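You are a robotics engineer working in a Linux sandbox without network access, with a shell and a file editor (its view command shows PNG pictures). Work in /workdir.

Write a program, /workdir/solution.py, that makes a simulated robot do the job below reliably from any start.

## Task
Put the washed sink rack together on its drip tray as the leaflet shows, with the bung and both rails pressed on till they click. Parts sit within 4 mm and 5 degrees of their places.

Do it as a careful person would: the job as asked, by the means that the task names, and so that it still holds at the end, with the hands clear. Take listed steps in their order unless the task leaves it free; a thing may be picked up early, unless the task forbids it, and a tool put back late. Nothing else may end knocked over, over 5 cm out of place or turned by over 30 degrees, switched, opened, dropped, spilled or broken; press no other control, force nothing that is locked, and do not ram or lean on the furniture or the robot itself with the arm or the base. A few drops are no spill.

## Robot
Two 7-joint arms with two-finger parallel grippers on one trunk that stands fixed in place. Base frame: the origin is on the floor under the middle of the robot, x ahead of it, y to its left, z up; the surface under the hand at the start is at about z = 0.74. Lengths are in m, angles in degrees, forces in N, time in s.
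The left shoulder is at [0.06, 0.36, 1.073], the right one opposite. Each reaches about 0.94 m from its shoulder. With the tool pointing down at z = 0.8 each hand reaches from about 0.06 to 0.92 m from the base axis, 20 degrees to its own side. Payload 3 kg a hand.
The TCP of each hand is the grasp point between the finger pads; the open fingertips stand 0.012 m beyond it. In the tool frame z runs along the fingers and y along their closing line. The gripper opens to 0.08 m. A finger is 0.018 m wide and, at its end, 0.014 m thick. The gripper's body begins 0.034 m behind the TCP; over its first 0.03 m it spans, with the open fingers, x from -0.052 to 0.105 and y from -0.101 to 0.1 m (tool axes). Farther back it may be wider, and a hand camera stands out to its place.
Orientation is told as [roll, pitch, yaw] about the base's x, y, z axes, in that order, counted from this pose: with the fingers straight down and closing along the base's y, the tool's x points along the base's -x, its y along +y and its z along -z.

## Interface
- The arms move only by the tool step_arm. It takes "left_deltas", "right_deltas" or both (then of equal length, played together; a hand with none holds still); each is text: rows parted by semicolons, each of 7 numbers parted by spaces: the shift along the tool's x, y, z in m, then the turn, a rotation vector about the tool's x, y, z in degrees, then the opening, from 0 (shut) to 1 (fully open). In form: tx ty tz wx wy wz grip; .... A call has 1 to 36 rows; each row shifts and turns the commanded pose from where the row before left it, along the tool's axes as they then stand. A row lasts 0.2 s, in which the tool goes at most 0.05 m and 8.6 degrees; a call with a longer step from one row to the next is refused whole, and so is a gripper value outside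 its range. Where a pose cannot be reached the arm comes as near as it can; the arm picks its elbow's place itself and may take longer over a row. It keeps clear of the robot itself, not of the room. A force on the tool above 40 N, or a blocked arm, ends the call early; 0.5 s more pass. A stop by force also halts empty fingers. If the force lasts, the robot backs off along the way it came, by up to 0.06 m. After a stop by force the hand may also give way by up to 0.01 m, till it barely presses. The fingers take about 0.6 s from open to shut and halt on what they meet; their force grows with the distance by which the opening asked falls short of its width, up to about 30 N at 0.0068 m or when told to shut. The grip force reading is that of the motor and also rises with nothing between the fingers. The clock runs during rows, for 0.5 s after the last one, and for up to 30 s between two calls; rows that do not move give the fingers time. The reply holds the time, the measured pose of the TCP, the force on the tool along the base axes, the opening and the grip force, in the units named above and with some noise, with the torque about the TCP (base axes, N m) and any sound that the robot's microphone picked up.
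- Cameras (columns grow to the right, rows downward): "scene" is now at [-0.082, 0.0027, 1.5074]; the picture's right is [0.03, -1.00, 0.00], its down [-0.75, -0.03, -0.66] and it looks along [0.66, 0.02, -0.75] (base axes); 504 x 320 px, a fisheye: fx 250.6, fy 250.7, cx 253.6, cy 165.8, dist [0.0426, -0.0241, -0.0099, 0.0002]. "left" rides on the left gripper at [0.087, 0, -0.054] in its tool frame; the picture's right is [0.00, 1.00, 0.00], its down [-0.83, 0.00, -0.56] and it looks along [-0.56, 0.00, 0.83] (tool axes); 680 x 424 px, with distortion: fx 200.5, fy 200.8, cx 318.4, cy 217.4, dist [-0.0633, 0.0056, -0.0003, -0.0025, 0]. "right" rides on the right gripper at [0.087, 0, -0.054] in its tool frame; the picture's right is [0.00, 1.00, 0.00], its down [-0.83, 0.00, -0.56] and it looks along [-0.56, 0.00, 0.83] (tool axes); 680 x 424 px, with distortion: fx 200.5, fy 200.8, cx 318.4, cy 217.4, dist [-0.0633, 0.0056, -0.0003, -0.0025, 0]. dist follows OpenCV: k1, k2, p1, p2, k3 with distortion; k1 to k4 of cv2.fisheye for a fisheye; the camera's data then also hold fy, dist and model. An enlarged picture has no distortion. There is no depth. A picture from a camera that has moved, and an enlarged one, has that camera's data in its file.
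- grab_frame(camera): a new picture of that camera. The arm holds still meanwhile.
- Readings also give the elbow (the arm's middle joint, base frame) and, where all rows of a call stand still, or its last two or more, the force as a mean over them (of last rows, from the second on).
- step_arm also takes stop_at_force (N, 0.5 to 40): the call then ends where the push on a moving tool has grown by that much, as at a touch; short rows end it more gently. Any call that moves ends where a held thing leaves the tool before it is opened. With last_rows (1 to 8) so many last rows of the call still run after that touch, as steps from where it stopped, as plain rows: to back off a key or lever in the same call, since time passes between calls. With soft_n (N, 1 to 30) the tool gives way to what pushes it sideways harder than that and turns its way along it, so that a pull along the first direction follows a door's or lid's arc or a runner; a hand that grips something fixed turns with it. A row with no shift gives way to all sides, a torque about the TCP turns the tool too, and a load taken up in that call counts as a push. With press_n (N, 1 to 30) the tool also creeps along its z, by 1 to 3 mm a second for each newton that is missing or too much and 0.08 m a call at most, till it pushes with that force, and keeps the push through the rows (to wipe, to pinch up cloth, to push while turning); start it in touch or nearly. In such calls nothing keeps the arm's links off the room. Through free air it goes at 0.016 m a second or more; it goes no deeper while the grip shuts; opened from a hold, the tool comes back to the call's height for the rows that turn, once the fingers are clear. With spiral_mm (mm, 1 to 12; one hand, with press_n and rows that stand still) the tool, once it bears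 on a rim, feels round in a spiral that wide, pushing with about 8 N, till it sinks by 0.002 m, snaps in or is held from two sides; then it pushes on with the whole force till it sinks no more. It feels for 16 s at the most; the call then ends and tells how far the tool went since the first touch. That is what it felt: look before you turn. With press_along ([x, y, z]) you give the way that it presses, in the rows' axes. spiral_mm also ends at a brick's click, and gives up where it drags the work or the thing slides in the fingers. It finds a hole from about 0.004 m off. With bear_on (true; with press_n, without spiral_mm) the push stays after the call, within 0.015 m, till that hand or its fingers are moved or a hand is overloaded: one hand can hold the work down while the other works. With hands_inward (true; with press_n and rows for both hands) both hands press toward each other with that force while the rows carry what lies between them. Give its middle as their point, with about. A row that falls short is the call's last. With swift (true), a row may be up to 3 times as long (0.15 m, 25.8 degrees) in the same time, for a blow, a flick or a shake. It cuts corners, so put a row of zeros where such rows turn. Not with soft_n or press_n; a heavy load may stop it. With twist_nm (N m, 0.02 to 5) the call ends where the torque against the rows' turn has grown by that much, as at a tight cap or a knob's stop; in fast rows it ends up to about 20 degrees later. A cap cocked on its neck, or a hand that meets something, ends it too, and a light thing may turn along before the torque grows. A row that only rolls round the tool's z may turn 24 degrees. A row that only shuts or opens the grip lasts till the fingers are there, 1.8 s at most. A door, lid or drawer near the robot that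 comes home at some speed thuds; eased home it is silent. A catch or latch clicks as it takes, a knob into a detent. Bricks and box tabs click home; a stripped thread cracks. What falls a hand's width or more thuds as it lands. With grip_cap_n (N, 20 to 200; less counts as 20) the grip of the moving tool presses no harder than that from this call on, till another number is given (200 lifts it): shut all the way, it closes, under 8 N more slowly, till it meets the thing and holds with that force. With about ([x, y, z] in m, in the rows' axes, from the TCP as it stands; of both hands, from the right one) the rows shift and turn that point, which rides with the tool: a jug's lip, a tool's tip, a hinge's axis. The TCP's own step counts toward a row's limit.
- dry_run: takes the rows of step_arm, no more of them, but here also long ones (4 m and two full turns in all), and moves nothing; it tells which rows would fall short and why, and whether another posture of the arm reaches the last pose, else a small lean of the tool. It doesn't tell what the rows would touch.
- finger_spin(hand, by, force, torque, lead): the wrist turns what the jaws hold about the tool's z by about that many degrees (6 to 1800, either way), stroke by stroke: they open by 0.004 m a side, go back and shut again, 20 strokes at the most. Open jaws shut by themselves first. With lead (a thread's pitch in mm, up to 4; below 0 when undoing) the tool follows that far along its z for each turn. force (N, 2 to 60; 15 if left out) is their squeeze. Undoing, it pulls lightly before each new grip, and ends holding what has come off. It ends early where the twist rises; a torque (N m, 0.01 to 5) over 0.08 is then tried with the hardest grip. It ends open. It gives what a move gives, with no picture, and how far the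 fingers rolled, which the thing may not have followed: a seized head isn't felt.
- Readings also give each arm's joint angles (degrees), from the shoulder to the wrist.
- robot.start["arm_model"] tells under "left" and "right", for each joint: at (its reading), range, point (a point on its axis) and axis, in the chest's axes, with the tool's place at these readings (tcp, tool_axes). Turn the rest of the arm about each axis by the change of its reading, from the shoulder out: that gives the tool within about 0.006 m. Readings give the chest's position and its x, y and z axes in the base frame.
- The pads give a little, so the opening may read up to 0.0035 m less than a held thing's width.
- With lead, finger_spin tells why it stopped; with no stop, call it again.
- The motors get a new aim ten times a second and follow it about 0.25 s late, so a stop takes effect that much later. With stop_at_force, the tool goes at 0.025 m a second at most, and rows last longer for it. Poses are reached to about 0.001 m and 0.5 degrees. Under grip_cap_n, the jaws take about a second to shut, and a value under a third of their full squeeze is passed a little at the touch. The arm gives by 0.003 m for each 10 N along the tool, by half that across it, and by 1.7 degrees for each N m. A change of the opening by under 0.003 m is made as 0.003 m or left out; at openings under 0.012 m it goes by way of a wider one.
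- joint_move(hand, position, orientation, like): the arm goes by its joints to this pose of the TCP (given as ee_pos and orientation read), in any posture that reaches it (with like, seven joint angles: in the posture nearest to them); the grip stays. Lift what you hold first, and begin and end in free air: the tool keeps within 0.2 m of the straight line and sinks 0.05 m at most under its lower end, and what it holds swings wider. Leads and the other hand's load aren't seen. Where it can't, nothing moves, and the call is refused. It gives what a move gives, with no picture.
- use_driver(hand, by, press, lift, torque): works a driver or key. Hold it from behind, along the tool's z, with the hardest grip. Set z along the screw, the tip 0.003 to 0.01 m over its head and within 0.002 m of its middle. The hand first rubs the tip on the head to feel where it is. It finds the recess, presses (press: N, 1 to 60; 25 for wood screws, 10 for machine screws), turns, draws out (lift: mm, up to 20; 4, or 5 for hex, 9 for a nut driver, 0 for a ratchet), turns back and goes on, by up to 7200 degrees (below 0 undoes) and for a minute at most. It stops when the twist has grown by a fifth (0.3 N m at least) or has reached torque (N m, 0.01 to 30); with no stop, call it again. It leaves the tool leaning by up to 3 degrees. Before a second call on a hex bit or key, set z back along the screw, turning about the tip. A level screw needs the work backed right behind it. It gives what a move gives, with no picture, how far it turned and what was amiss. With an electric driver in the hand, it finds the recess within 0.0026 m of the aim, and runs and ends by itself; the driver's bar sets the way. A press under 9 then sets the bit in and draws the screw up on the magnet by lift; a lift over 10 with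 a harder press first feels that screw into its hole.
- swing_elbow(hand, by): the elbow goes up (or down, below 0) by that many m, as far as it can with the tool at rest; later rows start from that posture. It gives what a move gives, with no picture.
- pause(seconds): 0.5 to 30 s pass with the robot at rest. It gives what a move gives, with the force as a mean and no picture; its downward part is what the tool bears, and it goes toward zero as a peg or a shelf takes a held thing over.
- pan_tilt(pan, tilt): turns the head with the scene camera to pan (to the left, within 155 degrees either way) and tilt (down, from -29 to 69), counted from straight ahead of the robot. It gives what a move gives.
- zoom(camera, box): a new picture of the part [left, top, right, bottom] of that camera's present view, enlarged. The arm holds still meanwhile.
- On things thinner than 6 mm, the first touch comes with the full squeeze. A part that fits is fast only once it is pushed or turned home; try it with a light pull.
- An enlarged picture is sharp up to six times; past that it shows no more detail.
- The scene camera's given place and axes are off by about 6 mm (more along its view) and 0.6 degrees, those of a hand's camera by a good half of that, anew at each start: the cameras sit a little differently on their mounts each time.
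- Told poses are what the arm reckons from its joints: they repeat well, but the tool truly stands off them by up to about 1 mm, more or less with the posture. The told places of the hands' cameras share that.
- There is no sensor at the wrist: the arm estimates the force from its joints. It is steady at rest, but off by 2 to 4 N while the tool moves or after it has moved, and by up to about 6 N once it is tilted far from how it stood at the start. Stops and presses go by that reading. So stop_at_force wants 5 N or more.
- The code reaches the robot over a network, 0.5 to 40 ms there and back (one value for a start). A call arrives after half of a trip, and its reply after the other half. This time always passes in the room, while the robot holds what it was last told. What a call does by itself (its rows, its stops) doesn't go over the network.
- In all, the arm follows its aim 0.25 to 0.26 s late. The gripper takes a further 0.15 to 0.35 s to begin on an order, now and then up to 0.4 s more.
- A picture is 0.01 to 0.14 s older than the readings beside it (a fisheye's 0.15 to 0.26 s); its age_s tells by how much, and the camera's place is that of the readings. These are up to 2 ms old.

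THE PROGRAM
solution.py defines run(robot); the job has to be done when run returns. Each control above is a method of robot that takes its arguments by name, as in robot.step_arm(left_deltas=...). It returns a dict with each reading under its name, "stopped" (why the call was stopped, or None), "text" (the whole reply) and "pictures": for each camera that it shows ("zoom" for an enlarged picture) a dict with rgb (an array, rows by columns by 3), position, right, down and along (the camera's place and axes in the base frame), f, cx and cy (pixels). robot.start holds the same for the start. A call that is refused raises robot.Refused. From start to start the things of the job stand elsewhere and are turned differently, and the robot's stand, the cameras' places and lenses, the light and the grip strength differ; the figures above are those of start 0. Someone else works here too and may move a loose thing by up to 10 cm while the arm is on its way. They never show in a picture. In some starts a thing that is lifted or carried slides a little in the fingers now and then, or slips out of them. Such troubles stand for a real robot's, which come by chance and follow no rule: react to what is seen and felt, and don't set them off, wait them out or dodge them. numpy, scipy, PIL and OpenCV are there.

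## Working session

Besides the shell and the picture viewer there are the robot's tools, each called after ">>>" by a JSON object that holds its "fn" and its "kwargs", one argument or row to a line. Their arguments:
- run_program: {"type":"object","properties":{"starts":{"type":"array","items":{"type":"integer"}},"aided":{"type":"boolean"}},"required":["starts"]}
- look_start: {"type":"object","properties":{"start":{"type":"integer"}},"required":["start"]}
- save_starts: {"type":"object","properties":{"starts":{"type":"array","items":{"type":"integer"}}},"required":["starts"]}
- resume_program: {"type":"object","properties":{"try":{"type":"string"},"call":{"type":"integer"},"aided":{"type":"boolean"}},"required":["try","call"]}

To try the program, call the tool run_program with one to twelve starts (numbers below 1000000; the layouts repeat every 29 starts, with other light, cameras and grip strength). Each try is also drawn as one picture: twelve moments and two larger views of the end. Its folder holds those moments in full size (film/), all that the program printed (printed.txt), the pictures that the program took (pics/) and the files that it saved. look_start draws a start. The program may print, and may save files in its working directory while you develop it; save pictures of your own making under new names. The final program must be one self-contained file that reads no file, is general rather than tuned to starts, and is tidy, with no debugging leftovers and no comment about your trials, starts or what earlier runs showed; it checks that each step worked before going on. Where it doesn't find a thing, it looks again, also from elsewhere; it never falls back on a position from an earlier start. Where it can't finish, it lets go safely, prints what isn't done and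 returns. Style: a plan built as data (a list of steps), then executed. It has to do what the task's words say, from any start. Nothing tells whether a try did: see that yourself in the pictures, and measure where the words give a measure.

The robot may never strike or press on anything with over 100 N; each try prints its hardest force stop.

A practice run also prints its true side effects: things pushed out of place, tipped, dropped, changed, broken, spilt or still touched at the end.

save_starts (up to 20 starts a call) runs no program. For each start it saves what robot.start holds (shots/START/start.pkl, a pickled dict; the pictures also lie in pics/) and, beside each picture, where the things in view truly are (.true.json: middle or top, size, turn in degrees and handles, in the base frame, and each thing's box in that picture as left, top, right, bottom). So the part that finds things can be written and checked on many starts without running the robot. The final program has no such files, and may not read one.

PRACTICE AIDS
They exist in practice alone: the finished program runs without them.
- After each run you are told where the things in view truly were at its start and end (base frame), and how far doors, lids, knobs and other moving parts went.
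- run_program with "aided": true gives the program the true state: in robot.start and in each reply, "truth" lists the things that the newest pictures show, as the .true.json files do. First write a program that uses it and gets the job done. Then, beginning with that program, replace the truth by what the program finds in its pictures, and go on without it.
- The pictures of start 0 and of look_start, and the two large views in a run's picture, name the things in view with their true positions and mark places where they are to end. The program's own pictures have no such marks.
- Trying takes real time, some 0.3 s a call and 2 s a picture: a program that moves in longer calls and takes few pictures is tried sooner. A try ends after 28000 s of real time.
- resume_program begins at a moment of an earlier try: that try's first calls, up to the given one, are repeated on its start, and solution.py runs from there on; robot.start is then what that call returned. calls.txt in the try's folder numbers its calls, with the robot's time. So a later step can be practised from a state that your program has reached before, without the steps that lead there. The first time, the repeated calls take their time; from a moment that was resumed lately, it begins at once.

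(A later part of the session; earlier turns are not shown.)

View /tmp/final_sheet.png

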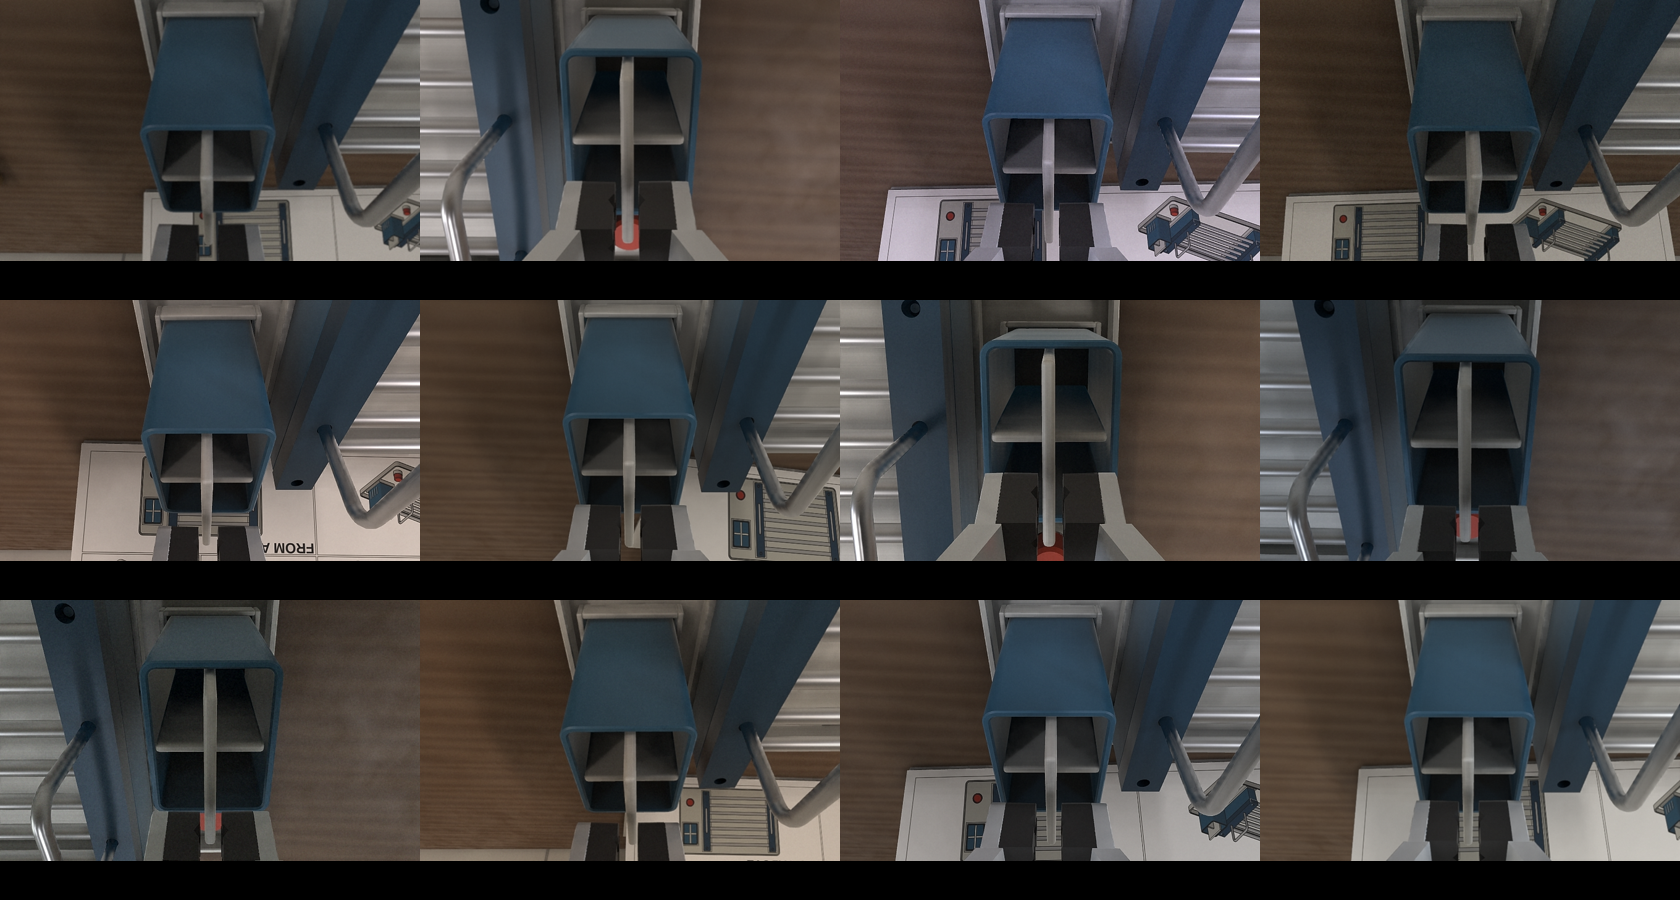

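>>> {"fn": "run_program", "kwargs": {
  "starts": [7013,7014,7015,7016,7017,7018]
}}

```text
start 7013: the program ran to its end; ended at 800 s after 412 calls; force stops 0; side effects: none; picture: runs/071_start7013/film.png
truly, at the start (base frame, m): rack end middle [0.781, -0.117, 0.77], turned -91.0 degrees; rack end middle [0.824, -0.171, 0.77], turned 84.0 degrees; rack rod middle [0.711, 0.433, 0.759], turned 179.0 degrees; rack rod middle [0.743, 0.433, 0.759], turned 179.0 degrees; rack rod middle [0.775, 0.433, 0.759], turned 179.0 degrees; rack rod middle [0.807, 0.432, 0.759], turned 179.0 degrees; rack rod middle [0.839, 0.432, 0.759], turned 179.0 degrees; rack rod middle [0.871, 0.432, 0.759], turned 179.0 degrees; rack rod middle [0.903, 0.431, 0.759], turned 179.0 degrees; plate hoop middle [0.825, -0.244, 0.778], turned -80.0 degrees; plate hoop middle [0.832, -0.283, 0.778], turned -80.0 degrees; chopstick holder middle [0.671, -0.255, 0.785], turned -83.0 degrees; cross divider middle [0.781, -0.375, 0.792], turned -60.0 degrees; drain bung middle [0.574, -0.192, 0.752], turned -53.0 degrees; clamp rail middle [0.566, 0.1, 0.747], turned 0.0 degrees; clamp rail middle [0.62, 0.014, 0.747], turned -6.0 degrees
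truly, at the end (base frame, m): rack end middle [0.775, 0.018, 0.774], turned -90.0 degrees; rack end middle [0.775, 0.249, 0.774], turned 90.0 degrees; rack rod middle [0.853, 0.133, 0.788], turned 0.0 degrees; rack rod middle [0.828, 0.133, 0.788], turned 0.0 degrees; rack rod middle [0.802, 0.133, 0.788], turned 0.0 degrees; rack rod middle [0.775, 0.132, 0.788], turned 0.0 degrees; rack rod middle [0.749, 0.132, 0.788], turned 0.0 degrees; rack rod middle [0.723, 0.132, 0.788], turned 0.0 degrees; rack rod middle [0.697, 0.133, 0.788], turned 0.0 degrees; plate hoop middle [0.775, 0.248, 0.828], turned -90.0 degrees; plate hoop middle [0.776, 0.017, 0.828], turned -90.0 degrees; chopstick holder middle [0.821, -0.039, 0.789], turned -90.0 degrees; cross divider middle [0.822, -0.04, 0.8], turned -90.0 degrees; drain bung middle [0.716, -0.039, 0.759], turned -62.0 degrees; clamp rail middle [0.775, 0.249, 0.801], turned 90.0 degrees; clamp rail middle [0.775, 0.018, 0.801], turned -90.0 degrees
The rack is together.

start 7014: the program ran to its end; ended at 792 s after 407 calls; force stops 0; side effects: none; picture: runs/071_start7014/film.png
truly, at the start (base frame, m): rack end middle [0.819, -0.118, 0.77], turned -94.0 degrees; rack end middle [0.777, -0.185, 0.77], turned 93.0 degrees; rack rod middle [0.667, 0.44, 0.759], turned 177.0 degrees; rack rod middle [0.699, 0.438, 0.759], turned 177.0 degrees; rack rod middle [0.73, 0.436, 0.759], turned 177.0 degrees; rack rod middle [0.762, 0.434, 0.759], turned 177.0 degrees; rack rod middle [0.794, 0.433, 0.759], turned 177.0 degrees; rack rod middle [0.826, 0.431, 0.759], turned 177.0 degrees; rack rod middle [0.858, 0.429, 0.759], turned 177.0 degrees; plate hoop middle [0.9, -0.281, 0.778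], turned -114.0 degrees; plate hoop middle [0.884, -0.317, 0.778], turned -114.0 degrees; chopstick holder middle [0.66, -0.252, 0.785], turned -91.0 degrees; cross divider middle [0.745, -0.352, 0.792], turned -116.0 degrees; drain bung middle [0.592, -0.177, 0.752], turned -80.0 degrees; clamp rail middle [0.575, 0.232, 0.747], turned 17.0 degrees; clamp rail middle [0.596, -0.035, 0.747], turned 17.0 degrees
truly, at the end (base frame, m): rack end middle [0.776, 0.018, 0.774], turned -90.0 degrees; rack end middle [0.775, 0.249, 0.774], turned 90.0 degrees; rack rod middle [0.853, 0.134, 0.788], turned 0.0 degrees; rack rod middle [0.828, 0.134, 0.788], turned 0.0 degrees; rack rod middle [0.802, 0.134, 0.788], turned 0.0 degrees; rack rod middle [0.776, 0.133, 0.788], turned 0.0 degrees; rack rod middle [0.75, 0.134, 0.788], turned 0.0 degrees; rack rod middle [0.724, 0.134, 0.788], turned 0.0 degrees; rack rod middle [0.697, 0.133, 0.788], turned 0.0 degrees; plate hoop middle [0.776, 0.018, 0.828], turned -90.0 degrees; plate hoop middle [0.776, 0.249, 0.828], turned 90.0 degrees; chopstick holder middle [0.822, -0.039, 0.789], turned -90.0 degrees; cross divider middle [0.822, -0.039, 0.8], turned -90.0 degrees; drain bung middle [0.716, -0.038, 0.76], turned 31.0 degrees; clamp rail middle [0.776, 0.018, 0.801], turned 90.0 degrees; clamp rail middle [0.775, 0.249, 0.801], turned 90.0 degrees
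The rack is together.

start 7015: the program ran to its end; ended at 837 s after 424 calls; force stops 0; side effects: none; picture: runs/071_start7015/film.png
truly, at the start (base frame, m): rack end middle [0.738, -0.12, 0.77], turned -85.0 degrees; rack end middle [0.786, -0.181, 0.77], turned 84.0 degrees; rack rod middle [0.692, 0.439, 0.759], turned 178.0 degrees; rack rod middle [0.724, 0.438, 0.759], turned 178.0 degrees; rack rod middle [0.756, 0.437, 0.759], turned 178.0 degrees; rack rod middle [0.788, 0.436, 0.759], turned 178.0 degrees; rack rod middle [0.82, 0.435, 0.759], turned 178.0 degrees; rack rod middle [0.852, 0.434, 0.759], turned 178.0 degrees; rack rod middle [0.884, 0.433, 0.759], turned 178.0 degrees; plate hoop middle [0.874, -0.267, 0.778], turned -81.0 degrees; plate hoop middle [0.88, -0.307, 0.778], turned -81.0 degrees; chopstick holder middle [0.743, -0.255, 0.785], turned -84.0 degrees; cross divider middle [0.661, -0.367, 0.792], turned -101.0 degrees; drain bung middle [0.562, -0.111, 0.752], turned -103.0 degrees; clamp rail middle [0.579, 0.248, 0.747], turned 20.0 degrees; clamp rail middle [0.583, 0.033, 0.747], turned 22.0 degrees
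truly, at the end (base frame, m): rack end middle [0.774, 0.015, 0.774], turned -90.0 degrees; rack end middle [0.774, 0.245, 0.774], turned 90.0 degrees; rack rod middle [0.852, 0.13, 0.788], turned 0.0 degrees; rack rod middle [0.826, 0.13, 0.788], turned 0.0 degrees; rack rod middle [0.801, 0.13, 0.788], turned 0.0 degrees; rack rod middle [0.775, 0.13, 0.788], turned 0.0 degrees; rack rod middle [0.749, 0.13, 0.788], turned 0.0 degrees; rack rod middle [0.722, 0.13, 0.788], turned 0.0 degrees; rack rod middle [0.696, 0.13, 0.788], turned 0.0 degrees; plate hoop middle [0.774, 0.246, 0.828], turned -90.0 degrees; plate hoop middle [0.774, 0.015, 0.828], turned -91.0 degrees; chopstick holder middle [0.819, -0.042, 0.789], turned -90.0 degrees; cross divider middle [0.819, -0.042, 0.8], turned 90.0 degrees; drain bung middle [0.715, -0.042, 0.76], turned -54.0 degrees; clamp rail middle [0.774, 0.015, 0.801], turned -90.0 degrees; clamp rail middle [0.774, 0.245, 0.801], turned 90.0 degrees
The rack is together.

start 7016: the program ran to its end; ended at 926 s after 454 calls; force stops 0; side effects: none; picture: runs/071_start7016/film.png
truly, at the start (base frame, m): rack end middle [0.784, -0.124, 0.77], turned -83.0 degrees; rack end middle [0.805, -0.192, 0.77], turned 85.0 degrees; rack rod middle [0.619, 0.504, 0.759], turned 157.0 degrees; rack rod middle [0.649, 0.491, 0.759], turned 157.0 degrees; rack rod middle [0.678, 0.479, 0.759], turned 157.0 degrees; rack rod middle [0.707, 0.466, 0.759], turned 157.0 degrees; rack rod middle [0.737, 0.453, 0.759], turned 157.0 degrees; rack rod middle [0.766, 0.441, 0.759], turned 157.0 degrees; rack rod middle [0.796, 0.428, 0.759], turned 157.0 degrees; plate hoop middle [0.937, -0.264, 0.778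], turned -84.0 degrees; plate hoop middle [0.942, -0.304, 0.778], turned -84.0 degrees; chopstick holder middle [0.758, -0.262, 0.785], turned -100.0 degrees; cross divider middle [0.571, -0.239, 0.792], turned -73.0 degrees; drain bung middle [0.61, -0.181, 0.752], turned -89.0 degrees; clamp rail middle [0.624, 0.199, 0.747], turned -1.0 degrees; clamp rail middle [0.579, -0.004, 0.747], turned 1.0 degrees
truly, at the end (base frame, m): rack end middle [0.778, 0.02, 0.774], turned -90.0 degrees; rack end middle [0.778, 0.25, 0.774], turned 90.0 degrees; rack rod middle [0.855, 0.135, 0.788], turned 0.0 degrees; rack rod middle [0.83, 0.134, 0.788], turned 0.0 degrees; rack rod middle [0.804, 0.135, 0.788], turned 0.0 degrees; rack rod middle [0.778, 0.134, 0.788], turned 0.0 degrees; rack rod middle [0.752, 0.134, 0.788], turned 0.0 degrees; rack rod middle [0.726, 0.134, 0.788], turned 0.0 degrees; rack rod middle [0.7, 0.134, 0.788], turned 0.0 degrees; plate hoop middle [0.778, 0.25, 0.828], turned -90.0 degrees; plate hoop middle [0.778, 0.02, 0.828], turned -90.0 degrees; chopstick holder middle [0.823, -0.037, 0.789], turned -90.0 degrees; cross divider middle [0.824, -0.038, 0.8], turned -90.0 degrees; drain bung middle [0.717, -0.037, 0.76], turned -19.0 degrees; clamp rail middle [0.778, 0.02, 0.801], turned -90.0 degrees; clamp rail middle [0.778, 0.25, 0.801], turned 90.0 degrees
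left end: the right arm was stopped: stopped in row 10 (right hand): the held thing left the tool; the commanded pose is now the measured one
rod 3: the left arm was stopped: stopped in row 5 (left hand): the held thing left the tool; the commanded pose is now the measured one
The rack is together.

start 7017: the program ran to its end; ended at 347 s after 135 calls; force stops 9, the hardest at 60 N; side effects: none; picture: runs/071_start7017/film.png
truly, at the start (base frame, m): rack end middle [0.808, -0.122, 0.77], turned -99.0 degrees; rack end middle [0.819, -0.183, 0.77], turned 89.0 degrees; rack rod middle [0.679, 0.415, 0.759], turned -171.0 degrees; rack rod middle [0.71, 0.42, 0.759], turned -171.0 degrees; rack rod middle [0.742, 0.425, 0.759], turned -171.0 degrees; rack rod middle [0.773, 0.429, 0.759], turned -171.0 degrees; rack rod middle [0.805, 0.434, 0.759], turned -171.0 degrees; rack rod middle [0.837, 0.439, 0.759], turned -171.0 degrees; rack rod middle [0.868, 0.444, 0.759], turned -171.0 degrees; plate hoop middle [0.917, -0.246, 0.778], turned -91.0 degrees; plate hoop middle [0.916, -0.286, 0.778], turned -91.0 degrees; chopstick holder middle [0.748, -0.252, 0.785], turned -116.0 degrees; cross divider middle [0.753, -0.342, 0.792], turned -123.0 degrees; drain bung middle [0.623, -0.138, 0.752], turned -85.0 degrees; clamp rail middle [0.565, 0.237, 0.747], turned 9.0 degrees; clamp rail middle [0.6, 0.01, 0.747], turned -14.0 degrees
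truly, at the end (base frame, m): rack end middle [0.784, 0.07, 0.774], turned -81.0 degrees; rack end middle [0.786, 0.066, 0.824], turned 87.0 degrees; rack rod middle [0.675, 0.434, 0.759], turned -172.0 degrees; rack rod middle [0.707, 0.439, 0.759], turned -172.0 degrees; rack rod middle [0.739, 0.444, 0.759], turned -172.0 degrees; rack rod middle [0.77, 0.449, 0.759], turned -172.0 degrees; rack rod middle [0.802, 0.454, 0.759], turned -172.0 degrees; rack rod middle [0.834, 0.456, 0.759], turned -171.0 degrees; rack rod middle [0.868, 0.444, 0.759], turned -171.0 degrees; plate hoop middle [0.917, -0.246, 0.778], turned -91.0 degrees; plate hoop middle [0.916, -0.286, 0.778], turned -91.0 degrees; chopstick holder middle [0.559, -0.339, 0.785], turned -116.0 degrees; cross divider middle [0.753, -0.342, 0.792], turned -123.0 degrees; drain bung middle [0.733, 0.004, 0.759], turned -25.0 degrees; clamp rail middle [0.565, 0.237, 0.747], turned 9.0 degrees; clamp rail middle [0.6, 0.01, 0.747], turned -14.0 degrees
left end: the right arm was stopped: stopped in row 23 (right hand): the force on the tool passed its limit at 52 N (the readings are from after the stop); the commanded pose is now the measured one
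left end: the left arm was stopped: stopped in row 13 (left hand): the force on the tool passed its limit at 40 N (the readings are from after the stop); the commanded pose is now the measured one
left end: the left arm was stopped: stopped in row 6 (left hand): the force on the tool passed its limit at 40 N (the readings are from after the stop); the commanded pose is now the measured one
left end: the left arm was stopped: stopped in row 6 (left hand): the force on the tool passed its limit at 40 N (the readings are from after the stop); the commanded pose is now the measured one
left end: the left arm was stopped: stopped in row 7 (left hand): the force on the tool passed its limit at 44 N (the readings are from after the stop); the commanded pose is now the measured one
left end: the left arm was stopped: stopped in row 6 (left hand): the force on the tool passed its limit at 60 N (the readings are from after the stop); the commanded pose is now the measured one
left end: the left arm was stopped: stopped in row 6 (left hand): the force on the tool passed its limit at 40 N (the readings are from after the stop); the commanded pose is now the measured one
left end: the left arm was stopped: stopped in row 6 (left hand): the force on the tool passed its limit at 40 N (the readings are from after the stop); the commanded pose is now the measured one
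Stopping: the left end failed 8 times
Not done: left end, rod 1, rod 2, rod 3, rod 4, rod 5, rod 6, rod 7, left rail, right rail, left hoop, right hoop, holder, divider

start 7018: the program ran to its end; ended at 856 s after 429 calls; force stops 0; side effects: none; picture: runs/071_start7018/film.png
truly, at the start (base frame, m): rack end middle [0.783, -0.143, 0.77], turned -88.0 degrees; rack end middle [0.785, -0.186, 0.77], turned 90.0 degrees; rack rod middle [0.692, 0.463, 0.759], turned 166.0 degrees; rack rod middle [0.723, 0.455, 0.759], turned 166.0 degrees; rack rod middle [0.754, 0.447, 0.759], turned 166.0 degrees; rack rod middle [0.785, 0.439, 0.759], turned 166.0 degrees; rack rod middle [0.816, 0.432, 0.759], turned 166.0 degrees; rack rod middle [0.847, 0.424, 0.759], turned 166.0 degrees; rack rod middle [0.878, 0.416, 0.759], turned 166.0 degrees; plate hoop middle [0.936, -0.244, 0.778], turned -83.0 degrees; plate hoop middle [0.941, -0.283, 0.778], turned -83.0 degrees; chopstick holder middle [0.743, -0.258, 0.785], turned -94.0 degrees; cross divider middle [0.717, -0.367, 0.792], turned -99.0 degrees; drain bung middle [0.589, -0.198, 0.752], turned -76.0 degrees; clamp rail middle [0.546, 0.203, 0.747], turned -3.0 degrees; clamp rail middle [0.608, 0.033, 0.747], turned 9.0 degrees
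truly, at the end (base frame, m): rack end middle [0.775, 0.249, 0.774], turned 90.0 degrees; rack end middle [0.777, 0.019, 0.774], turned -90.0 degrees; rack rod middle [0.854, 0.134, 0.788], turned 1.0 degrees; rack rod middle [0.829, 0.134, 0.788], turned 1.0 degrees; rack rod middle [0.803, 0.134, 0.788], turned 0.0 degrees; rack rod middle [0.777, 0.133, 0.788], turned 1.0 degrees; rack rod middle [0.751, 0.134, 0.788], turned 0.0 degrees; rack rod middle [0.725, 0.133, 0.788], turned 0.0 degrees; rack rod middle [0.698, 0.133, 0.788], turned 0.0 degrees; plate hoop middle [0.776, 0.249, 0.828], turned -90.0 degrees; plate hoop middle [0.778, 0.019, 0.828], turned -89.0 degrees; chopstick holder middle [0.822, -0.038, 0.789], turned -90.0 degrees; cross divider middle [0.823, -0.038, 0.8], turned -90.0 degrees; drain bung middle [0.717, -0.038, 0.76], turned -46.0 degrees; clamp rail middle [0.775, 0.249, 0.801], turned 90.0 degrees; clamp rail middle [0.777, 0.019, 0.801], turned 90.0 degrees
The rack is together.
```

View /workdir/runs/071_start7017/film.png

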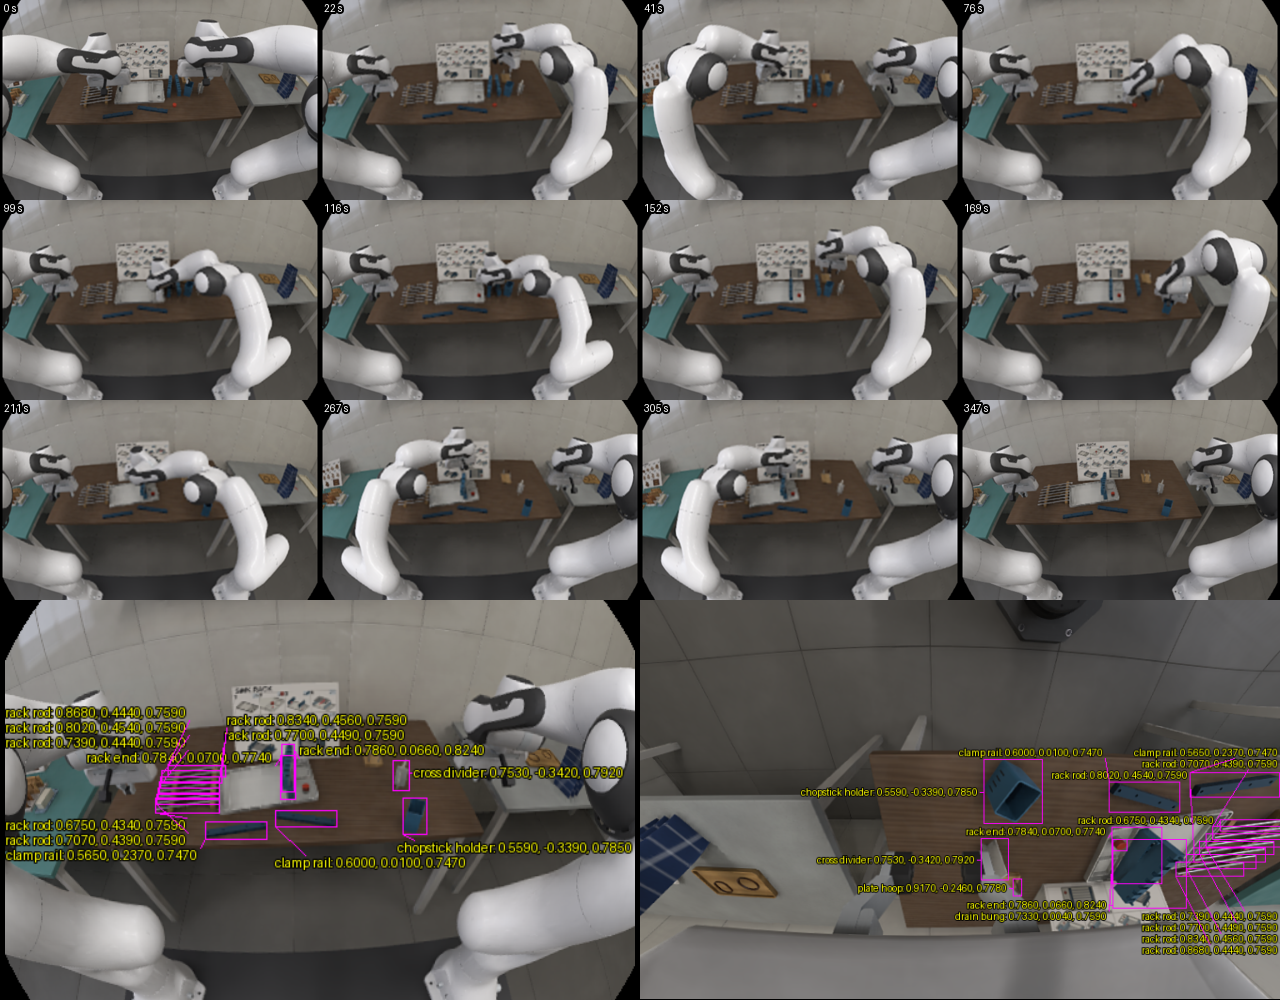

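```bash
cd /workdir && cat runs/071_start7017/calls.txt | tr '\n' ';' | cut -c1-4000; echo; ls runs/071_start7017/pics | grep png | tr '\n' ' '; echo; wc -l src/*.py; cat dev/off.py | head -60
```

```text
1 3.1 s step_arm;2 7.5 s step_arm;3 7.5 s zoom;4 11.0 s step_arm;5 11.0 s zoom;6 14.1 s step_arm;7 14.1 s zoom;8 18.0 s step_arm;9 18.0 s zoom;10 21.6 s step_arm;11 21.6 s zoom;12 24.9 s step_arm;13 24.9 s zoom;14 32.2 s step_arm;15 36.7 s step_arm;16 36.7 s zoom;17 40.6 s step_arm;18 40.6 s zoom;19 44.1 s step_arm;20 44.1 s zoom;21 49.0 s step_arm;22 49.0 s zoom;23 68.5 s step_arm;24 73.0 s step_arm;25 73.0 s zoom;26 76.2 s step_arm;27 76.2 s zoom;28 76.3 s zoom;29 77.5 s step_arm;30 79.4 s step_arm;31 80.9 s step_arm;32 83.0 s step_arm;33 86.4 s step_arm;34 86.4 s zoom;35 87.6 s step_arm;36 89.5 s step_arm;37 90.6 s step_arm;38 91.7 s step_arm;39 94.0 s step_arm;40 99.4 s step_arm;41 100.3 s step_arm;42 101.6 s step_arm;43 103.7 s step_arm;44 103.7 s zoom;45 109.0 s step_arm;46 109.0 s zoom;47 113.0 s step_arm;48 113.0 s zoom;49 113.2 s zoom;50 114.4 s step_arm;51 116.3 s step_arm;52 117.8 s step_arm;53 119.9 s step_arm;54 123.4 s step_arm;55 123.4 s zoom;56 124.8 s step_arm;57 126.7 s step_arm;58 127.8 s step_arm;59 128.9 s step_arm;60 132.2 s step_arm;61 133.1 s step_arm;62 134.4 s step_arm;63 136.5 s step_arm;64 136.5 s zoom;65 151.6 s step_arm;66 153.1 s step_arm;67 153.1 s zoom;68 155.4 s step_arm;69 155.4 s zoom;70 155.6 s zoom;71 156.8 s step_arm;72 158.7 s step_arm;73 160.2 s step_arm;74 162.3 s step_arm;75 165.8 s step_arm;76 165.8 s zoom;77 167.0 s step_arm;78 168.1 s step_arm;79 169.2 s step_arm;80 172.8 s step_arm;81 173.7 s step_arm;82 175.2 s step_arm;83 177.3 s step_arm;84 188.0 s step_arm;85 189.3 s step_arm;86 189.3 s zoom;87 193.0 s step_arm;88 193.0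 s zoom;89 193.2 s zoom;90 194.3 s step_arm;91 196.4 s step_arm;92 197.8 s step_arm;93 199.9 s step_arm;94 205.1 s step_arm;95 206.8 s step_arm;96 208.1 s step_arm;97 209.2 s step_arm;98 211.3 s step_arm;99 219.0 s step_arm;100 219.7 s step_arm;101 220.8 s step_arm;102 225.7 s step_arm;103 225.7 s zoom;104 229.1 s step_arm;105 229.1 s zoom;106 233.4 s step_arm;107 233.4 s zoom;108 245.6 s step_arm;109 245.6 s zoom;110 249.6 s step_arm;111 249.6 s zoom;112 253.3 s step_arm;113 253.3 s zoom;114 267.1 s step_arm;115 270.1 s step_arm;116 272.2 s step_arm;117 280.3 s step_arm;118 281.9 s step_arm;119 284.0 s step_arm;120 291.6 s step_arm;121 293.1 s step_arm;122 295.2 s step_arm;123 304.6 s step_arm;124 306.3 s step_arm;125 308.4 s step_arm;126 316.0 s step_arm;127 317.7 s step_arm;128 319.8 s step_arm;129 327.5 s step_arm;130 329.0 s step_arm;131 331.1 s step_arm;132 338.9 s step_arm;133 340.5 s step_arm;134 342.0 s step_arm;135 347.5 s step_arm;

000_left.png 000_right.png 000_scene.png 004_zoom.png 006_zoom.png 009_zoom.png 011_zoom.png 014_zoom.png 016_zoom.png 020_zoom.png 023_zoom.png 025_zoom.png 028_zoom.png 032_zoom.png 035_zoom.png 036_zoom.png 043_zoom.png 055_zoom.png 058_zoom.png 060_zoom.png 061_zoom.png 069_zoom.png 079_zoom.png 083_zoom.png 085_zoom.png 086_zoom.png 093_zoom.png 105_zoom.png 107_zoom.png 108_zoom.png 125_zoom.png 127_zoom.png 129_zoom.png 132_zoom.png 134_zoom.png 136_zoom.png 
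   112 src/a_poses.py
   286 src/b_shapes.py
   491 src/c_seeing.py
   181 src/d_arms.py
   201 src/e_planning.py
   349 src/f_scene.py
   568 src/g_job.py
  2188 total
import sys,glob,json,time,pickle
sys.path.insert(0,"/workdir/dev"); from build import source; exec(source(True))
np.set_printoptions(precision=2,suppress=True,linewidth=170)
def truth(s):
    T={}
    for c in ('scene','right','left'):
        for t in json.load(open(f'/workdir/shots/{s}/pics/000_{c}.true.json'))['things']: T[(t['name'],tuple(t['centre']))]=t
    K={'rack end':'end','rack rod':'rod','plate hoop':'hoop','chopstick holder':'holder','cross divider':'divider','drain bung':'bung','clamp rail':'rail'}
    return [Thing(K[t['name']],shift(t['centre'][0]*1000,t['centre'][1]*1000,{'rack rod':759,'plate hoop':744}.get(t['name'],740))@spin(Z,t['yaw']+90*(-1 if t['name']=='rack rod' else 1))) for t in T.values()]
def survey_data(run):
    s=int(run.split('start')[1])
    class R: start=pickle.load(open(f'/workdir/shots/{s}/start.pkl','rb'))
    arms={h:Arm(R,h) for h in('left','right')}; pics={h:[] for h in arms}
    for (h,p0,p1),fn in zip(pickle.load(open(f'/workdir/runs/{run}/log.pkl','rb')),sorted(glob.glob(f'/workdir/runs/{run}/pics/*zoom.png'))):
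        j=json.load(open(fn[:-4]+'.json')); j['rgb']=cv2.imread(fn)[:,:,::-1]; arms[h].pose=p0; pics[h].append(Picture(j,arms[h]))
    return s,arms,pics
def overlay(pic,things,scale=1):
    im=np.clip(pic.rgb,0,255).astype(np.uint8)[:,:,::-1].copy()
    if scale!=1: im=cv2.resize(im,None,fx=scale,fy=scale,interpolation=cv2.INTER_CUBIC)
    for t in things:
        P,_,_=model_edges(t,pic,things)
        for u,v in (pic.pixels(P)+.5)*scale-.5: cv2.circle(im,(int(u*8),int(v*8)),5,(0,255,0),-1,cv2.LINE_AA,3)
    return cv2.rotate(im,cv2.ROTATE_180)
def sheet(fn,ims,cols):
    H,W=ims[0].shape[:2]; M=np.zeros((-(-len(ims)//cols)*H,cols*W,3),np.uint8)
    for k,i in enumerate(ims): M[k//cols*H:k//cols*H+i.shape[0],k%cols*W:k%cols*W+i.shape[1]]=i[:H,:W]
    cv2.imwrite(fn,M)
def note(*a): print(*a)
def show(*a): pass
_calls=[0]
class _A: pass
def pic_name(run,n):
    ps=sorted(int(f[-7:-4]) for f in glob.glob(f'/workdir/runs/{run}/p_*.pkl')); zs=zooms(run)
    return zs[-len(ps):][ps.index(n)][:-4]
def load_pic(run,n,arm=None):
    d=pickle.load(open(f'/workdir/runs/{run}/p_{n:03d}.pkl','rb')); fn=pic_name(run,n)
    if arm is None: arm=_A(); vars(arm).update(d)
    else: arm.pose,arm.opening=d['pose'],d['opening']
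    j=json.load(open(fn+'.json')); j['rgb']=cv2.imread(fn+'.png')[:,:,::-1]; return Picture(j,arm)
def load_things(run,n,tag=''): return [Thing(k,p) for k,p in pickle.load(open(f'/workdir/runs/{run}/t_{n:03d}{tag}.pkl','rb'))]
def survey_of(run):
    if run.startswith('012'): return survey_data(run)
    s=int(run.split('start')[1]); ns=sorted(int(f[-7:-4]) for f in glob.glob(f'/workdir/runs/{run}/p_*.pkl'))[:10]
    arms={}; pics={'right':[],'left':[]}
    for n in ns:
        d=pickle.load(open(f'/workdir/runs/{run}/p_{n:03d}.pkl','rb')); h=d['side']
        if h not in arms: arms[h]=_A(); vars(arms[h]).update(d); arms[h].mount=d['told_mount']; arms[h].zoom=1.0
        pics[h].append(load_pic(run,n,arms[h]))
    return s,arms,pics
def raw_pic(fn,arm):
    j=json.load(open(fn[:-4]+'.json')); j['rgb']=cv2.imread(fn)[:,:,::-1]
    arm.pose=camera_pose(j)@inv(arm.told_mount); return Picture(j,arm)
def raw_arms(s):
    class R: start=pickle.load(open(f'/workdir/shots/{s}/start.pkl','rb'))
    return {h:Arm(R,h) for h in('right','left')}
def zooms(run): return sorted(glob.glob(f'/workdir/runs/{run}/pics/*_zoom.png'),key=lambda f:int(f.split('/')[-1].split('_')[0]))
```

```bash
cd /workdir && cat src/g_job.py | sed -n 1,400p
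```

```text
# ------------------------------------------------------------------------------ job

@dataclass
class Step:
    """Put a part of this kind at `place` on the thing named `base`.

    The part goes in by `depth`, and a light push brings it within `slack` of its place.
    """
    name: str
    kind: str
    base: str
    place: np.ndarray
    depth: float
    slack: float = 3.0
    clicks: bool = False

    @property
    def places(self):
        return [self.place @ turn for turn in ALIKE[self.kind]]


PLAN = [
    Step("bung", "bung", "tray", shift(*DRAIN, 7), 8.7, slack=10, clicks=True),
    Step("right end", "end", "tray", shift(*RIGHT_POCKET, TRAY_FLOOR), 11.6),
    Step("left end", "end", "tray", shift(*LEFT_POCKET, TRAY_FLOOR) @ HALF_TURN, 11.6),
    *[Step(f"rod {i + 1}", "rod", "left end", shift((i - 3) * NOTCH_PITCH, 115, ROD_HEIGHT) @ spin(Z, 90), 11)
      for i in range(7)],
    Step("left rail", "rail", "left end", shift(z=END_HEIGHT), 10, slack=4, clicks=True),
    Step("right rail", "rail", "right end", shift(z=END_HEIGHT), 10, slack=4, clicks=True),
    Step("left hoop", "hoop", "left rail", shift(), RAIL_HEIGHT),
    Step("right hoop", "hoop", "right rail", shift(), RAIL_HEIGHT),
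    Step("holder", "holder", "tray", shift(*HOLDER_POCKET, TRAY_FLOOR), 11.6),
    Step("divider", "divider", "holder", shift(z=3.3), 86.5),
]

# A hoop changes hands in the right rail, which both arms reach.
HOOP_RELAY = Step("hoop relay", "hoop", "right rail", shift(), RAIL_HEIGHT)

# The turns of a part that leave it looking the same.
ALIKE = {"bung": [spin(Z, turn) for turn in range(0, 360, 10)], "end": [np.eye(4)],
         "rod": [spin(Z, turn) @ spin(X, roll) for turn in (0, 180) for roll in range(-72, 73, 8)],
         **dict.fromkeys(("rail", "hoop", "holder", "divider"), [np.eye(4), HALF_TURN])}

# How far beside its seat a part is held while both are looked at, so that it doesn't hide the seat.
ASIDE = {"end": 30, "rail": 30, "hoop": 12}

MOVABLE = ("holder", "divider", "end", "bung", "rail")
TIGHT, AWKWARD, HOPELESS = 3.0, 5.5, 25.0
TRIES, MISHAPS = 5, 8


@dataclass
class Choice:
    """A way to take a part to a seat, and what speaks against it; with `then`, the other hand takes over in the air."""
    cost: float
    grip: Grip
    seat: np.ndarray
    arm: Arm
    part: Thing
    then: "Choice" = None


class Job(Workplace):
    """Takes the parts and puts them in."""

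    begun = None

    def seats(self, step):
        return [self.placed[step.base].pose @ place for place in step.places]

    def choose(self, parts, seats, things=None):
        best = Choice(HOPELESS, None, None, None, parts[0])
        for part in parts:
            others = [thing for thing in things or self.things if thing is not part]
            for arm in sorted(self.arms.values(), key=lambda arm: norm(arm.shoulder - part.middle)):
                taking = functools.partial(taking_cost, arm, part, others)
                cost, grip, seat = best_grip(arm, part.kind, seats, others, best.cost, taking)
                best = Choice(cost, grip, seat, arm, part) if grip else best
                if part.tipped:
                    best = self.choose_handover(arm, part, seats, others, best)
        return best

    def choose_handover(self, giver, part, seats, others, best):
        """A better way, if there is one, in which this arm picks up a tipped part and hands it to the other."""
        taker = self.other(giver)
        costs = {grip: grip.cost + taking_cost(giver, part, others, grip, best.cost) for grip in SIDE_GRIPS[part.kind]}
        for first in sorted(costs, key=costs.get)[:12]:
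            taking = functools.partial(meeting_cost, giver, first, taker)
            cost, grip, seat = best_grip(taker, part.kind, seats, others, best.cost - costs[first], taking)
            if grip:
                best = Choice(costs[first] + cost, first, seat, giver, part, Choice(cost, grip, seat, taker, part))
        return best

    def candidates(self, step):
        """The loose parts that the step may use; once it has had one in hand, it keeps to that."""
        parts = self.loose(step.kind) or [self.add(self.find(step.kind, self.things))]
        if not parts[0]:
            raise Trouble(f"no {step.kind} is to be seen")
        if self.begun in parts:
            return [self.begun]
        return [min(parts, key=lambda rod: rod.middle[0])] if step.kind == "rod" else parts

    # ---- taking and setting down

    def still_there(self, arm, part, grip):
        """Takes a wide look at the part's place and tells whether all is as it was."""
        return self.nothing_moved(self.look_from(arm, arm.over(part.middle, arm.posture(part.pose @ grip.coming)[3])))

    def sight_part(self, part, support, picture):
        """Locates a part that is about to be taken; tells whether it is there."""
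        # A bar's long edges still fit if it was pushed along them, so more of it has to.
        tries, least = near_and_far(1.5, 1.5, 0.5, 0, 0, 1), 0.68 if part.kind in ("end", "rail") else 0.42
        if support and part not in self.dropped:
            # Steel has faint outlines, so its wooden support tells better where it is.
            found = fit([support], [picture], np.array([1, 1, 0.4, 0, 0, 0.4]), self.things)
            note("support", untwist(inv(support.pose) @ found.move @ support.pose), found.support, found.count)  #dev
            if found.support > 0.5:
                self.move(self.with_riders(support), shift(z=-found.move[2, 3]) @ found.move)
                tries, least = [(np.eye(4), np.array([0.4, 0.4, 0.3, 0, 0, 0.2]))], 0.25
        found = locate(part, picture, tries, self.things)
        note("before take", untwist(inv(part.pose) @ found.move @ part.pose), found.support, found.count)  #dev
        show(picture, self.without(part) + [Thing(part.kind, found.move @ part.pose)])  #dev
        if found.support > least:
            part.pose = shift(z=-found.move[2, 3]) @ found.move @ part.pose
        return found.support > least

    def take(self, choice):
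        """Lifts the chosen part; gives False if the choice has to be made anew."""
        arm, part, grip = choice.arm, choice.part, choice.grip
        note("take", part.kind, arm.side, round(choice.cost, 1), grip.coming[:3, 3], arm.posture(part.pose @ grip.coming)[3:], arm.posture(choice.seat @ grip.holding)[3:])  #dev
        if not self.still_there(arm, part, grip):
            return False
        arm.grip = min(grip.opening + 20, 80)
        self.travel(arm, shift(z=50) @ part.pose @ grip.coming)
        if not self.nothing_moved(arm.look()):
            return False
        support = self.support_of(part)
        if not self.sight_part(part, support, arm.look(part.extent)) and part not in self.confirmed:
            self.find_again(part)
            return False
        self.load, self.confirmed = self.grasp(choice), []
        self.check_grip()
        arm.go(shift(z=20) @ arm.aim, pace=6)
        self.check_grip()
        if support and support.kind == "block":
            self.check_left_behind(support)
        if choice.then:
            self.hand_over(choice.then)
        return True

    @staticmethod
    def grasp(choice):
        """Closes the fingers on the part, unless they meet something on their way to it."""
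        arm, part, grip = choice.arm, choice.part, choice.grip
        target, arm.grip = part.pose @ grip.coming, grip.opening
        arm.go(target @ shift(z=-25))
        if not arm.feel(target, 12, 5) or norm((arm.pose - target)[:3, 3]) < 3:
            arm.set_grip(0)
        note("gripped", arm.opening, untwist(inv(target) @ arm.pose), arm.force)  #dev
        hold = twist(untwist(inv(arm.pose) @ target) * (1, 0, 1, 0, 1, 0)) @ inv(grip.holding)
        return Load(arm, part, grip, hold, hold, part.pose, choice.seat, refuge=part.pose)

    def hand_over(self, choice):
        """The other hand takes the load in the air; whichever hand is then empty withdraws."""
        load, taker = self.load, choice.arm
        pose, _ = meeting(load.arm, load.grip, taker, choice.grip)
        note("meeting", load.arm.posture(pose @ load.grip.holding), taker.posture(pose @ choice.grip.coming))  #dev
        self.travel(load.arm, pose @ load.grip.holding)
        self.sight_load(pose)
        try:
            taker.go(load.pose @ choice.grip.coming @ shift(z=-90))
            taken = self.grasp(choice)
            if not taken.firm:
                raise Trouble(f"the {load.part.kind} does not change hands")
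            taken.origin, taken.refuge = load.origin, choice.seat
            self.load, self.active = taken, taker
        finally:
            empty = self.other(self.active)
            empty.set_grip(empty.opening + 5)
            empty.go(empty.aim @ shift(z=-70), pace=15)
            for arm in (empty, self.active):
                arm.go(parking(arm))
        self.use(taker)
        self.check_grip()

    def check_left_behind(self, block):
        """A hoop that jams in its block lifts the block too."""
        load = self.load
        load.part.pose = load.pose
        picture = load.arm.look(block.corners)
        flat, free = (fit([block], [picture], np.array(spread), self.things)
                      for spread in ((1, 1, 0.4, 0, 0, 0.8), (3, 3, 6, 5, 2, 2)))
        rise = (moved(free.move, block.corners) - block.corners)[:, 2].max()
        note("block", flat.support, free.support, rise)  #dev
        if free.support > flat.support + 0.2 and rise > 4:
            raise Trouble("the hoop jams in its block")

    def check_grip(self):
        if not self.load.firm:
            raise Trouble(f"the {self.load.part.kind} is not in the fingers")

    def let_go(self):
        load, self.load = self.load, None
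        load.part.pose = load.pose
        load.arm.follow([shift(z=max((load.arm.pose - load.arm.aim)[2, 3], 0)) @ load.arm.aim] * 2)
        load.arm.set_grip(load.grip.width + 4.5)
        load.arm.go(load.arm.aim @ shift(z=-25), pace=8)

    def look_at_load(self, seat):
        """A picture that shows the part in the fingers and its seat, and the part's fit in it."""
        load = self.load
        self.check_grip()
        load.part.pose = load.pose
        surroundings = seat[:3, 3] + 40 * np.array([X, -X, Y, -Y])
        picture = load.arm.look(np.r_[load.part.extent, moved(seat, load.part.shape.corners), surroundings])
        # A rod's outline tells little about its distance from the camera.
        spread, margin = (HELD * (1, 1, 0.3, 1, 0.3, 1), 0.2) if load.part.kind == "rod" else (HELD, 0.04)
        tries = [(np.eye(4), spread), (load.sag(0), spread), (load.sag(SAG / 2), HELD * (3, 1, 2.5, 3, 3, 1))]
        found = locate(load.part, picture, tries, self.things, picture.tool, margin)
        note("in hand", untwist(inv(picture.tool) @ found.move @ picture.tool), found.support, found.count)  #dev
        show(picture, self.without(load.part) + [Thing(load.part.kind, found.move @ load.part.pose)], "h")  #dev
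        return picture, found

    def look_from_side(self, base):
        """A picture of the load by the other hand's camera, whose place is trued on the rack round `base`."""
        part, watcher = self.load.part, self.other(self.load.arm)
        watcher.go(watcher.view(part.middle, 330, -60 * watcher.sign, 52))
        picture = watcher.look(np.r_[part.corners, base.corners])
        watcher.go(parking(watcher))
        found = best_fit(without_rods(self.placed.values()), [picture], near_and_far(1, 1, 1, 0, 0, 0.2), self.things,
                         upright_at(base.pose), margin=0.01)
        note("side rack", untwist(inv(base.pose) @ found.move @ base.pose), found.support, found.count)  #dev
        picture.tool = inv(found.move) @ picture.tool
        return picture

    def second_opinion(self, picture, found, base):
        """The hand's own camera sees a hoop end on and may miss that it has slid; gives the fit to go by."""
        load, pictures = self.load, [picture, self.look_from_side(base)]
        tries = [(load.sag(depth), HELD * (1.3, 1, 1.3, 2, 1.3, 1)) for depth in range(0, SAG + 1, 5)]
        second = best_fit([load.part], pictures, tries, self.things, picture.tool, margin=0)
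        apart = norm(moved(second.move, load.part.corners) - moved(found.move, load.part.corners), axis=1).max()
        note("second", untwist(inv(picture.tool) @ second.move @ load.part.pose @ inv(load.first_hold)), second.support, second.count, "apart", apart)  #dev
        show(pictures[1], self.without(load.part) + [Thing(load.part.kind, second.move @ load.part.pose)], "s")  #dev
        return second if apart > 1.5 and second.support > 0.45 else found

    def correct_hold(self, picture, found):
        load = self.load
        if found.support < 0.36:
            raise Trouble(f"the {load.part.kind} does not lie in the fingers as it should")
        load.part.pose = found.move @ load.part.pose
        load.hold = inv(picture.tool) @ load.part.pose

    def sight_load(self, seat):
        """Locates the part in the fingers."""
        self.correct_hold(*self.look_at_load(seat))

    def set_down(self, pose, look=True):
        """Stands the load on the table or wherever else `pose` is."""
        load = self.load
        self.travel(load.arm, shift(z=SAG + 15) @ load.tool_for(pose))
        if look:
            self.sight_load(pose)
        load.arm.go(shift(z=SAG + 12) @ load.tool_for(pose), pace=8)
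        load.arm.trim(0.5)
        self.sink(pose, 2, 2.5)
        self.let_go()
        load.part.pose = pose

    def sink(self, pose, slack, pace):
        """Lowers the load toward the pose with a light push; tells whether it came within `slack` of it."""
        load = self.load
        for force in (8, 11):
            load.arm.feel(shift(z=-2) @ load.tool_for(pose), force, pace)
            note("down", (load.pose - pose)[:3, 3], load.arm.force)  #dev
            self.check_grip()
            if load.height_over(pose) < slack:
                return True
        return False

    def free_places(self, part):
        """The nearest places on the table that leave the hand room all round."""
        axes = [np.arange(low + 70, high - 69, 30) for low, high in WORKTOP]
        spots = np.stack(np.meshgrid(*axes), -1).reshape(-1, 2)
        taken = np.concatenate([thing.cloud[::3, :2] for thing in self.things])
        radius = norm(part.shape.high[:2])
        spots = [spot for spot in spots if norm(taken - spot, axis=1).min() > radius + 75]
        spots.sort(key=lambda spot: norm(spot - part.pose[:2, 3]))
        return [shift(*spot - part.pose[:2, 3]) @ part.pose for spot in spots[:12:2]]

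    def make_room(self, parts, seats, cost):
        """Sets aside the neighbour that is most in the way of a grip; tells whether there was one."""
        near = [thing for thing in self.loose(*MOVABLE) if thing not in parts
                and any(norm(part.cloud - thing.middle, axis=1).min() < 130 for part in parts)]
        near.sort(key=lambda thing: -thing.shape.high[2])
        costs = {thing: self.choose(parts, seats, self.without(thing)).cost for thing in near}
        for thing in sorted(near, key=costs.get):
            if costs[thing] < cost - 2 or cost == HOPELESS:
                choice = self.choose([thing], self.free_places(thing))
                note("make room", thing.kind, cost, costs[thing], choice.cost)  #dev
                if choice.cost < cost:
                    if self.take(choice):
                        self.set_down(choice.seat)
                    return True
        return False

    def poise_over(self, arm, part, tool):
        """Brings the shut fingertips just over the part, with the hand turned like `tool` and straight above it."""
        rise = part.corners[:, 2].max() - moved(tool, FINGERTIPS * Z)[2]
        arm.set_grip(0)
        self.travel(arm, shift(z=rise + 7) @ tool)

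    def slide_clear(self, rail, seats, cost):
        """Slides a rail that leaves no room for a finger beside it, if that helps; tells whether it does."""
        others = self.without(rail)
        slid = [Thing("rail", rail.pose @ shift(x, y)) for y in (14, -14, 0) for x in (0, 25, -25)]
        slid = [thing for thing in slid if room_round(thing.shape.boxes, shift(z=5) @ thing.pose, others).min() > 4]
        choice = self.choose(slid or [rail], seats, others)
        note("slide", cost, choice.cost, (choice.part.pose - rail.pose)[:3, 3])  #dev
        if choice.cost > cost - 1.5:
            return False
        arm, move = choice.arm, choice.part.pose @ inv(rail.pose)
        if self.still_there(arm, rail, choice.grip):
            self.poise_over(arm, rail, rail.pose @ choice.grip.coming)
            arm.wipe(move)
            self.lift_off(arm)
            rail.pose = move @ rail.pose
            found = best_fit([rail], [arm.look(rail.corners)], near_and_far(2, 2, 0.4, 0, 0, 1), self.things)
            note("slid", untwist(inv(rail.pose) @ found.move @ rail.pose), found.support)  #dev
            if found.support > 0.5:
                rail.pose = shift(z=-found.move[2, 3]) @ found.move @ rail.pose
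        return True

    def drag_out(self, part):
        """Drags a fallen part into the open with the fingertips, if they reach it."""
        others, cloud = self.without(part), part.cloud
        spot = cloud[(2 * cloud[:, 2] - norm((cloud - part.middle)[:, :2], axis=1)).argmax()]
        move, offers = shift(*way_out(part, others)), []
        for arm, yaw, lean in itertools.product(self.arms.values(), range(0, 360, 30), (0, 15, 30)):
            tool = tool_pose(spot, yaw, -lean * Y) @ shift(z=-FINGERTIPS)
            cost = max(stance_cost(arm, pose, 0, others, part, HOPELESS) for pose in (tool, move @ tool))
            offers.append((cost + lean / 10, arm, tool))
        cost, arm, tool = min(offers, key=lambda offer: offer[0])
        note("drag", part.kind, spot, move[:3, 3], cost, arm.side, arm.posture(tool)[3:])  #dev
        if cost < HOPELESS:
            self.use(arm)
            arm.set_grip(0)
            self.travel(arm, tool @ shift(z=-8))
            arm.wipe(move)
            self.lift_off(arm)
            part.pose = move @ part.pose

    @staticmethod
    def lift_off(arm):
        arm.go(shift(z=40) @ arm.aim, pace=8)
        arm.set_grip(50)

    def fetch(self, step):
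        """Takes a part for the step, making room and changing hands if need be; gives its seat."""
        for attempt in range(2 * TRIES):
            parts, seats = self.candidates(step), self.seats(step)
            choice, relay = self.choose(parts, seats), False
            if step.kind == "rail" and choice.cost > TIGHT and choice.part not in self.dropped and attempt < TRIES:
                if self.slide_clear(choice.part, seats, choice.cost):
                    continue
            if choice.cost > AWKWARD:
                unhindered = self.without(*self.loose(*MOVABLE))
                stages = self.stages(step.kind)
                relay = self.choose(parts, stages, unhindered).cost + 2 < self.choose(parts, seats, unhindered).cost
                relay &= all(part in self.dropped or norm(part.middle - stage[:3, 3]) > 60
                             for part in parts for stage in stages)
                if relay:
                    seats, choice = stages, self.choose(parts, stages)
            if choice.cost > AWKWARD and self.make_room(parts, seats, choice.cost):
                continue
            if choice.cost == HOPELESS:
                if choice.part in self.dropped:
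                    self.drag_out(choice.part)
                self.find_again(choice.part)
                raise Trouble(f"no hand can get at the {step.kind}")
            if self.take(choice):
                self.begun = choice.part
                if not relay:
                    return choice.seat
                self.load.refuge = choice.seat
                if step.kind == "hoop":
                    self.put_in(HOOP_RELAY, choice.seat)
                else:
                    self.set_down(choice.seat)
                self.dropped.discard(choice.part)
        raise Trouble(f"the {step.kind} does not stay where it is seen")

    def stages(self, kind):
        """Places where a part can wait for a better grip, or for the other hand."""
        if kind == "hoop":
            return self.seats(HOOP_RELAY) if "right hoop" not in self.placed else []
        if kind == "rod":
            slots = [rest.pose @ slot for rest in self.loose("rest") for slot in CARRIED["rest"][1]]
            taken = [rod.middle for rod in self.loose("rod") if rod not in self.dropped]
            slots.sort(key=lambda slot: -min([norm(slot[:3, 3] - middle) for middle in taken], default=-slot[0, 3]))
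```

```bash
cd /workdir && python3 - <<'E'
from PIL import Image, ImageDraw
d='runs/071_start7017/pics/'
ns=['069','079','083','105','107','108','125','127','129']
W,H=510,318
sheet=Image.new('RGB',(W*3,H*3))
for i,n in enumerate(ns):
    im=Image.open(d+n+'_zoom.png').convert('RGB').rotate(180); im.thumbnail((W,H))
    ImageDraw.Draw(im).text((4,4),n,fill=(255,255,0))
    sheet.paste(im,(i%3*W,i//3*H))
sheet.save('/tmp/s.png')
E
```

```text
(no output)
```

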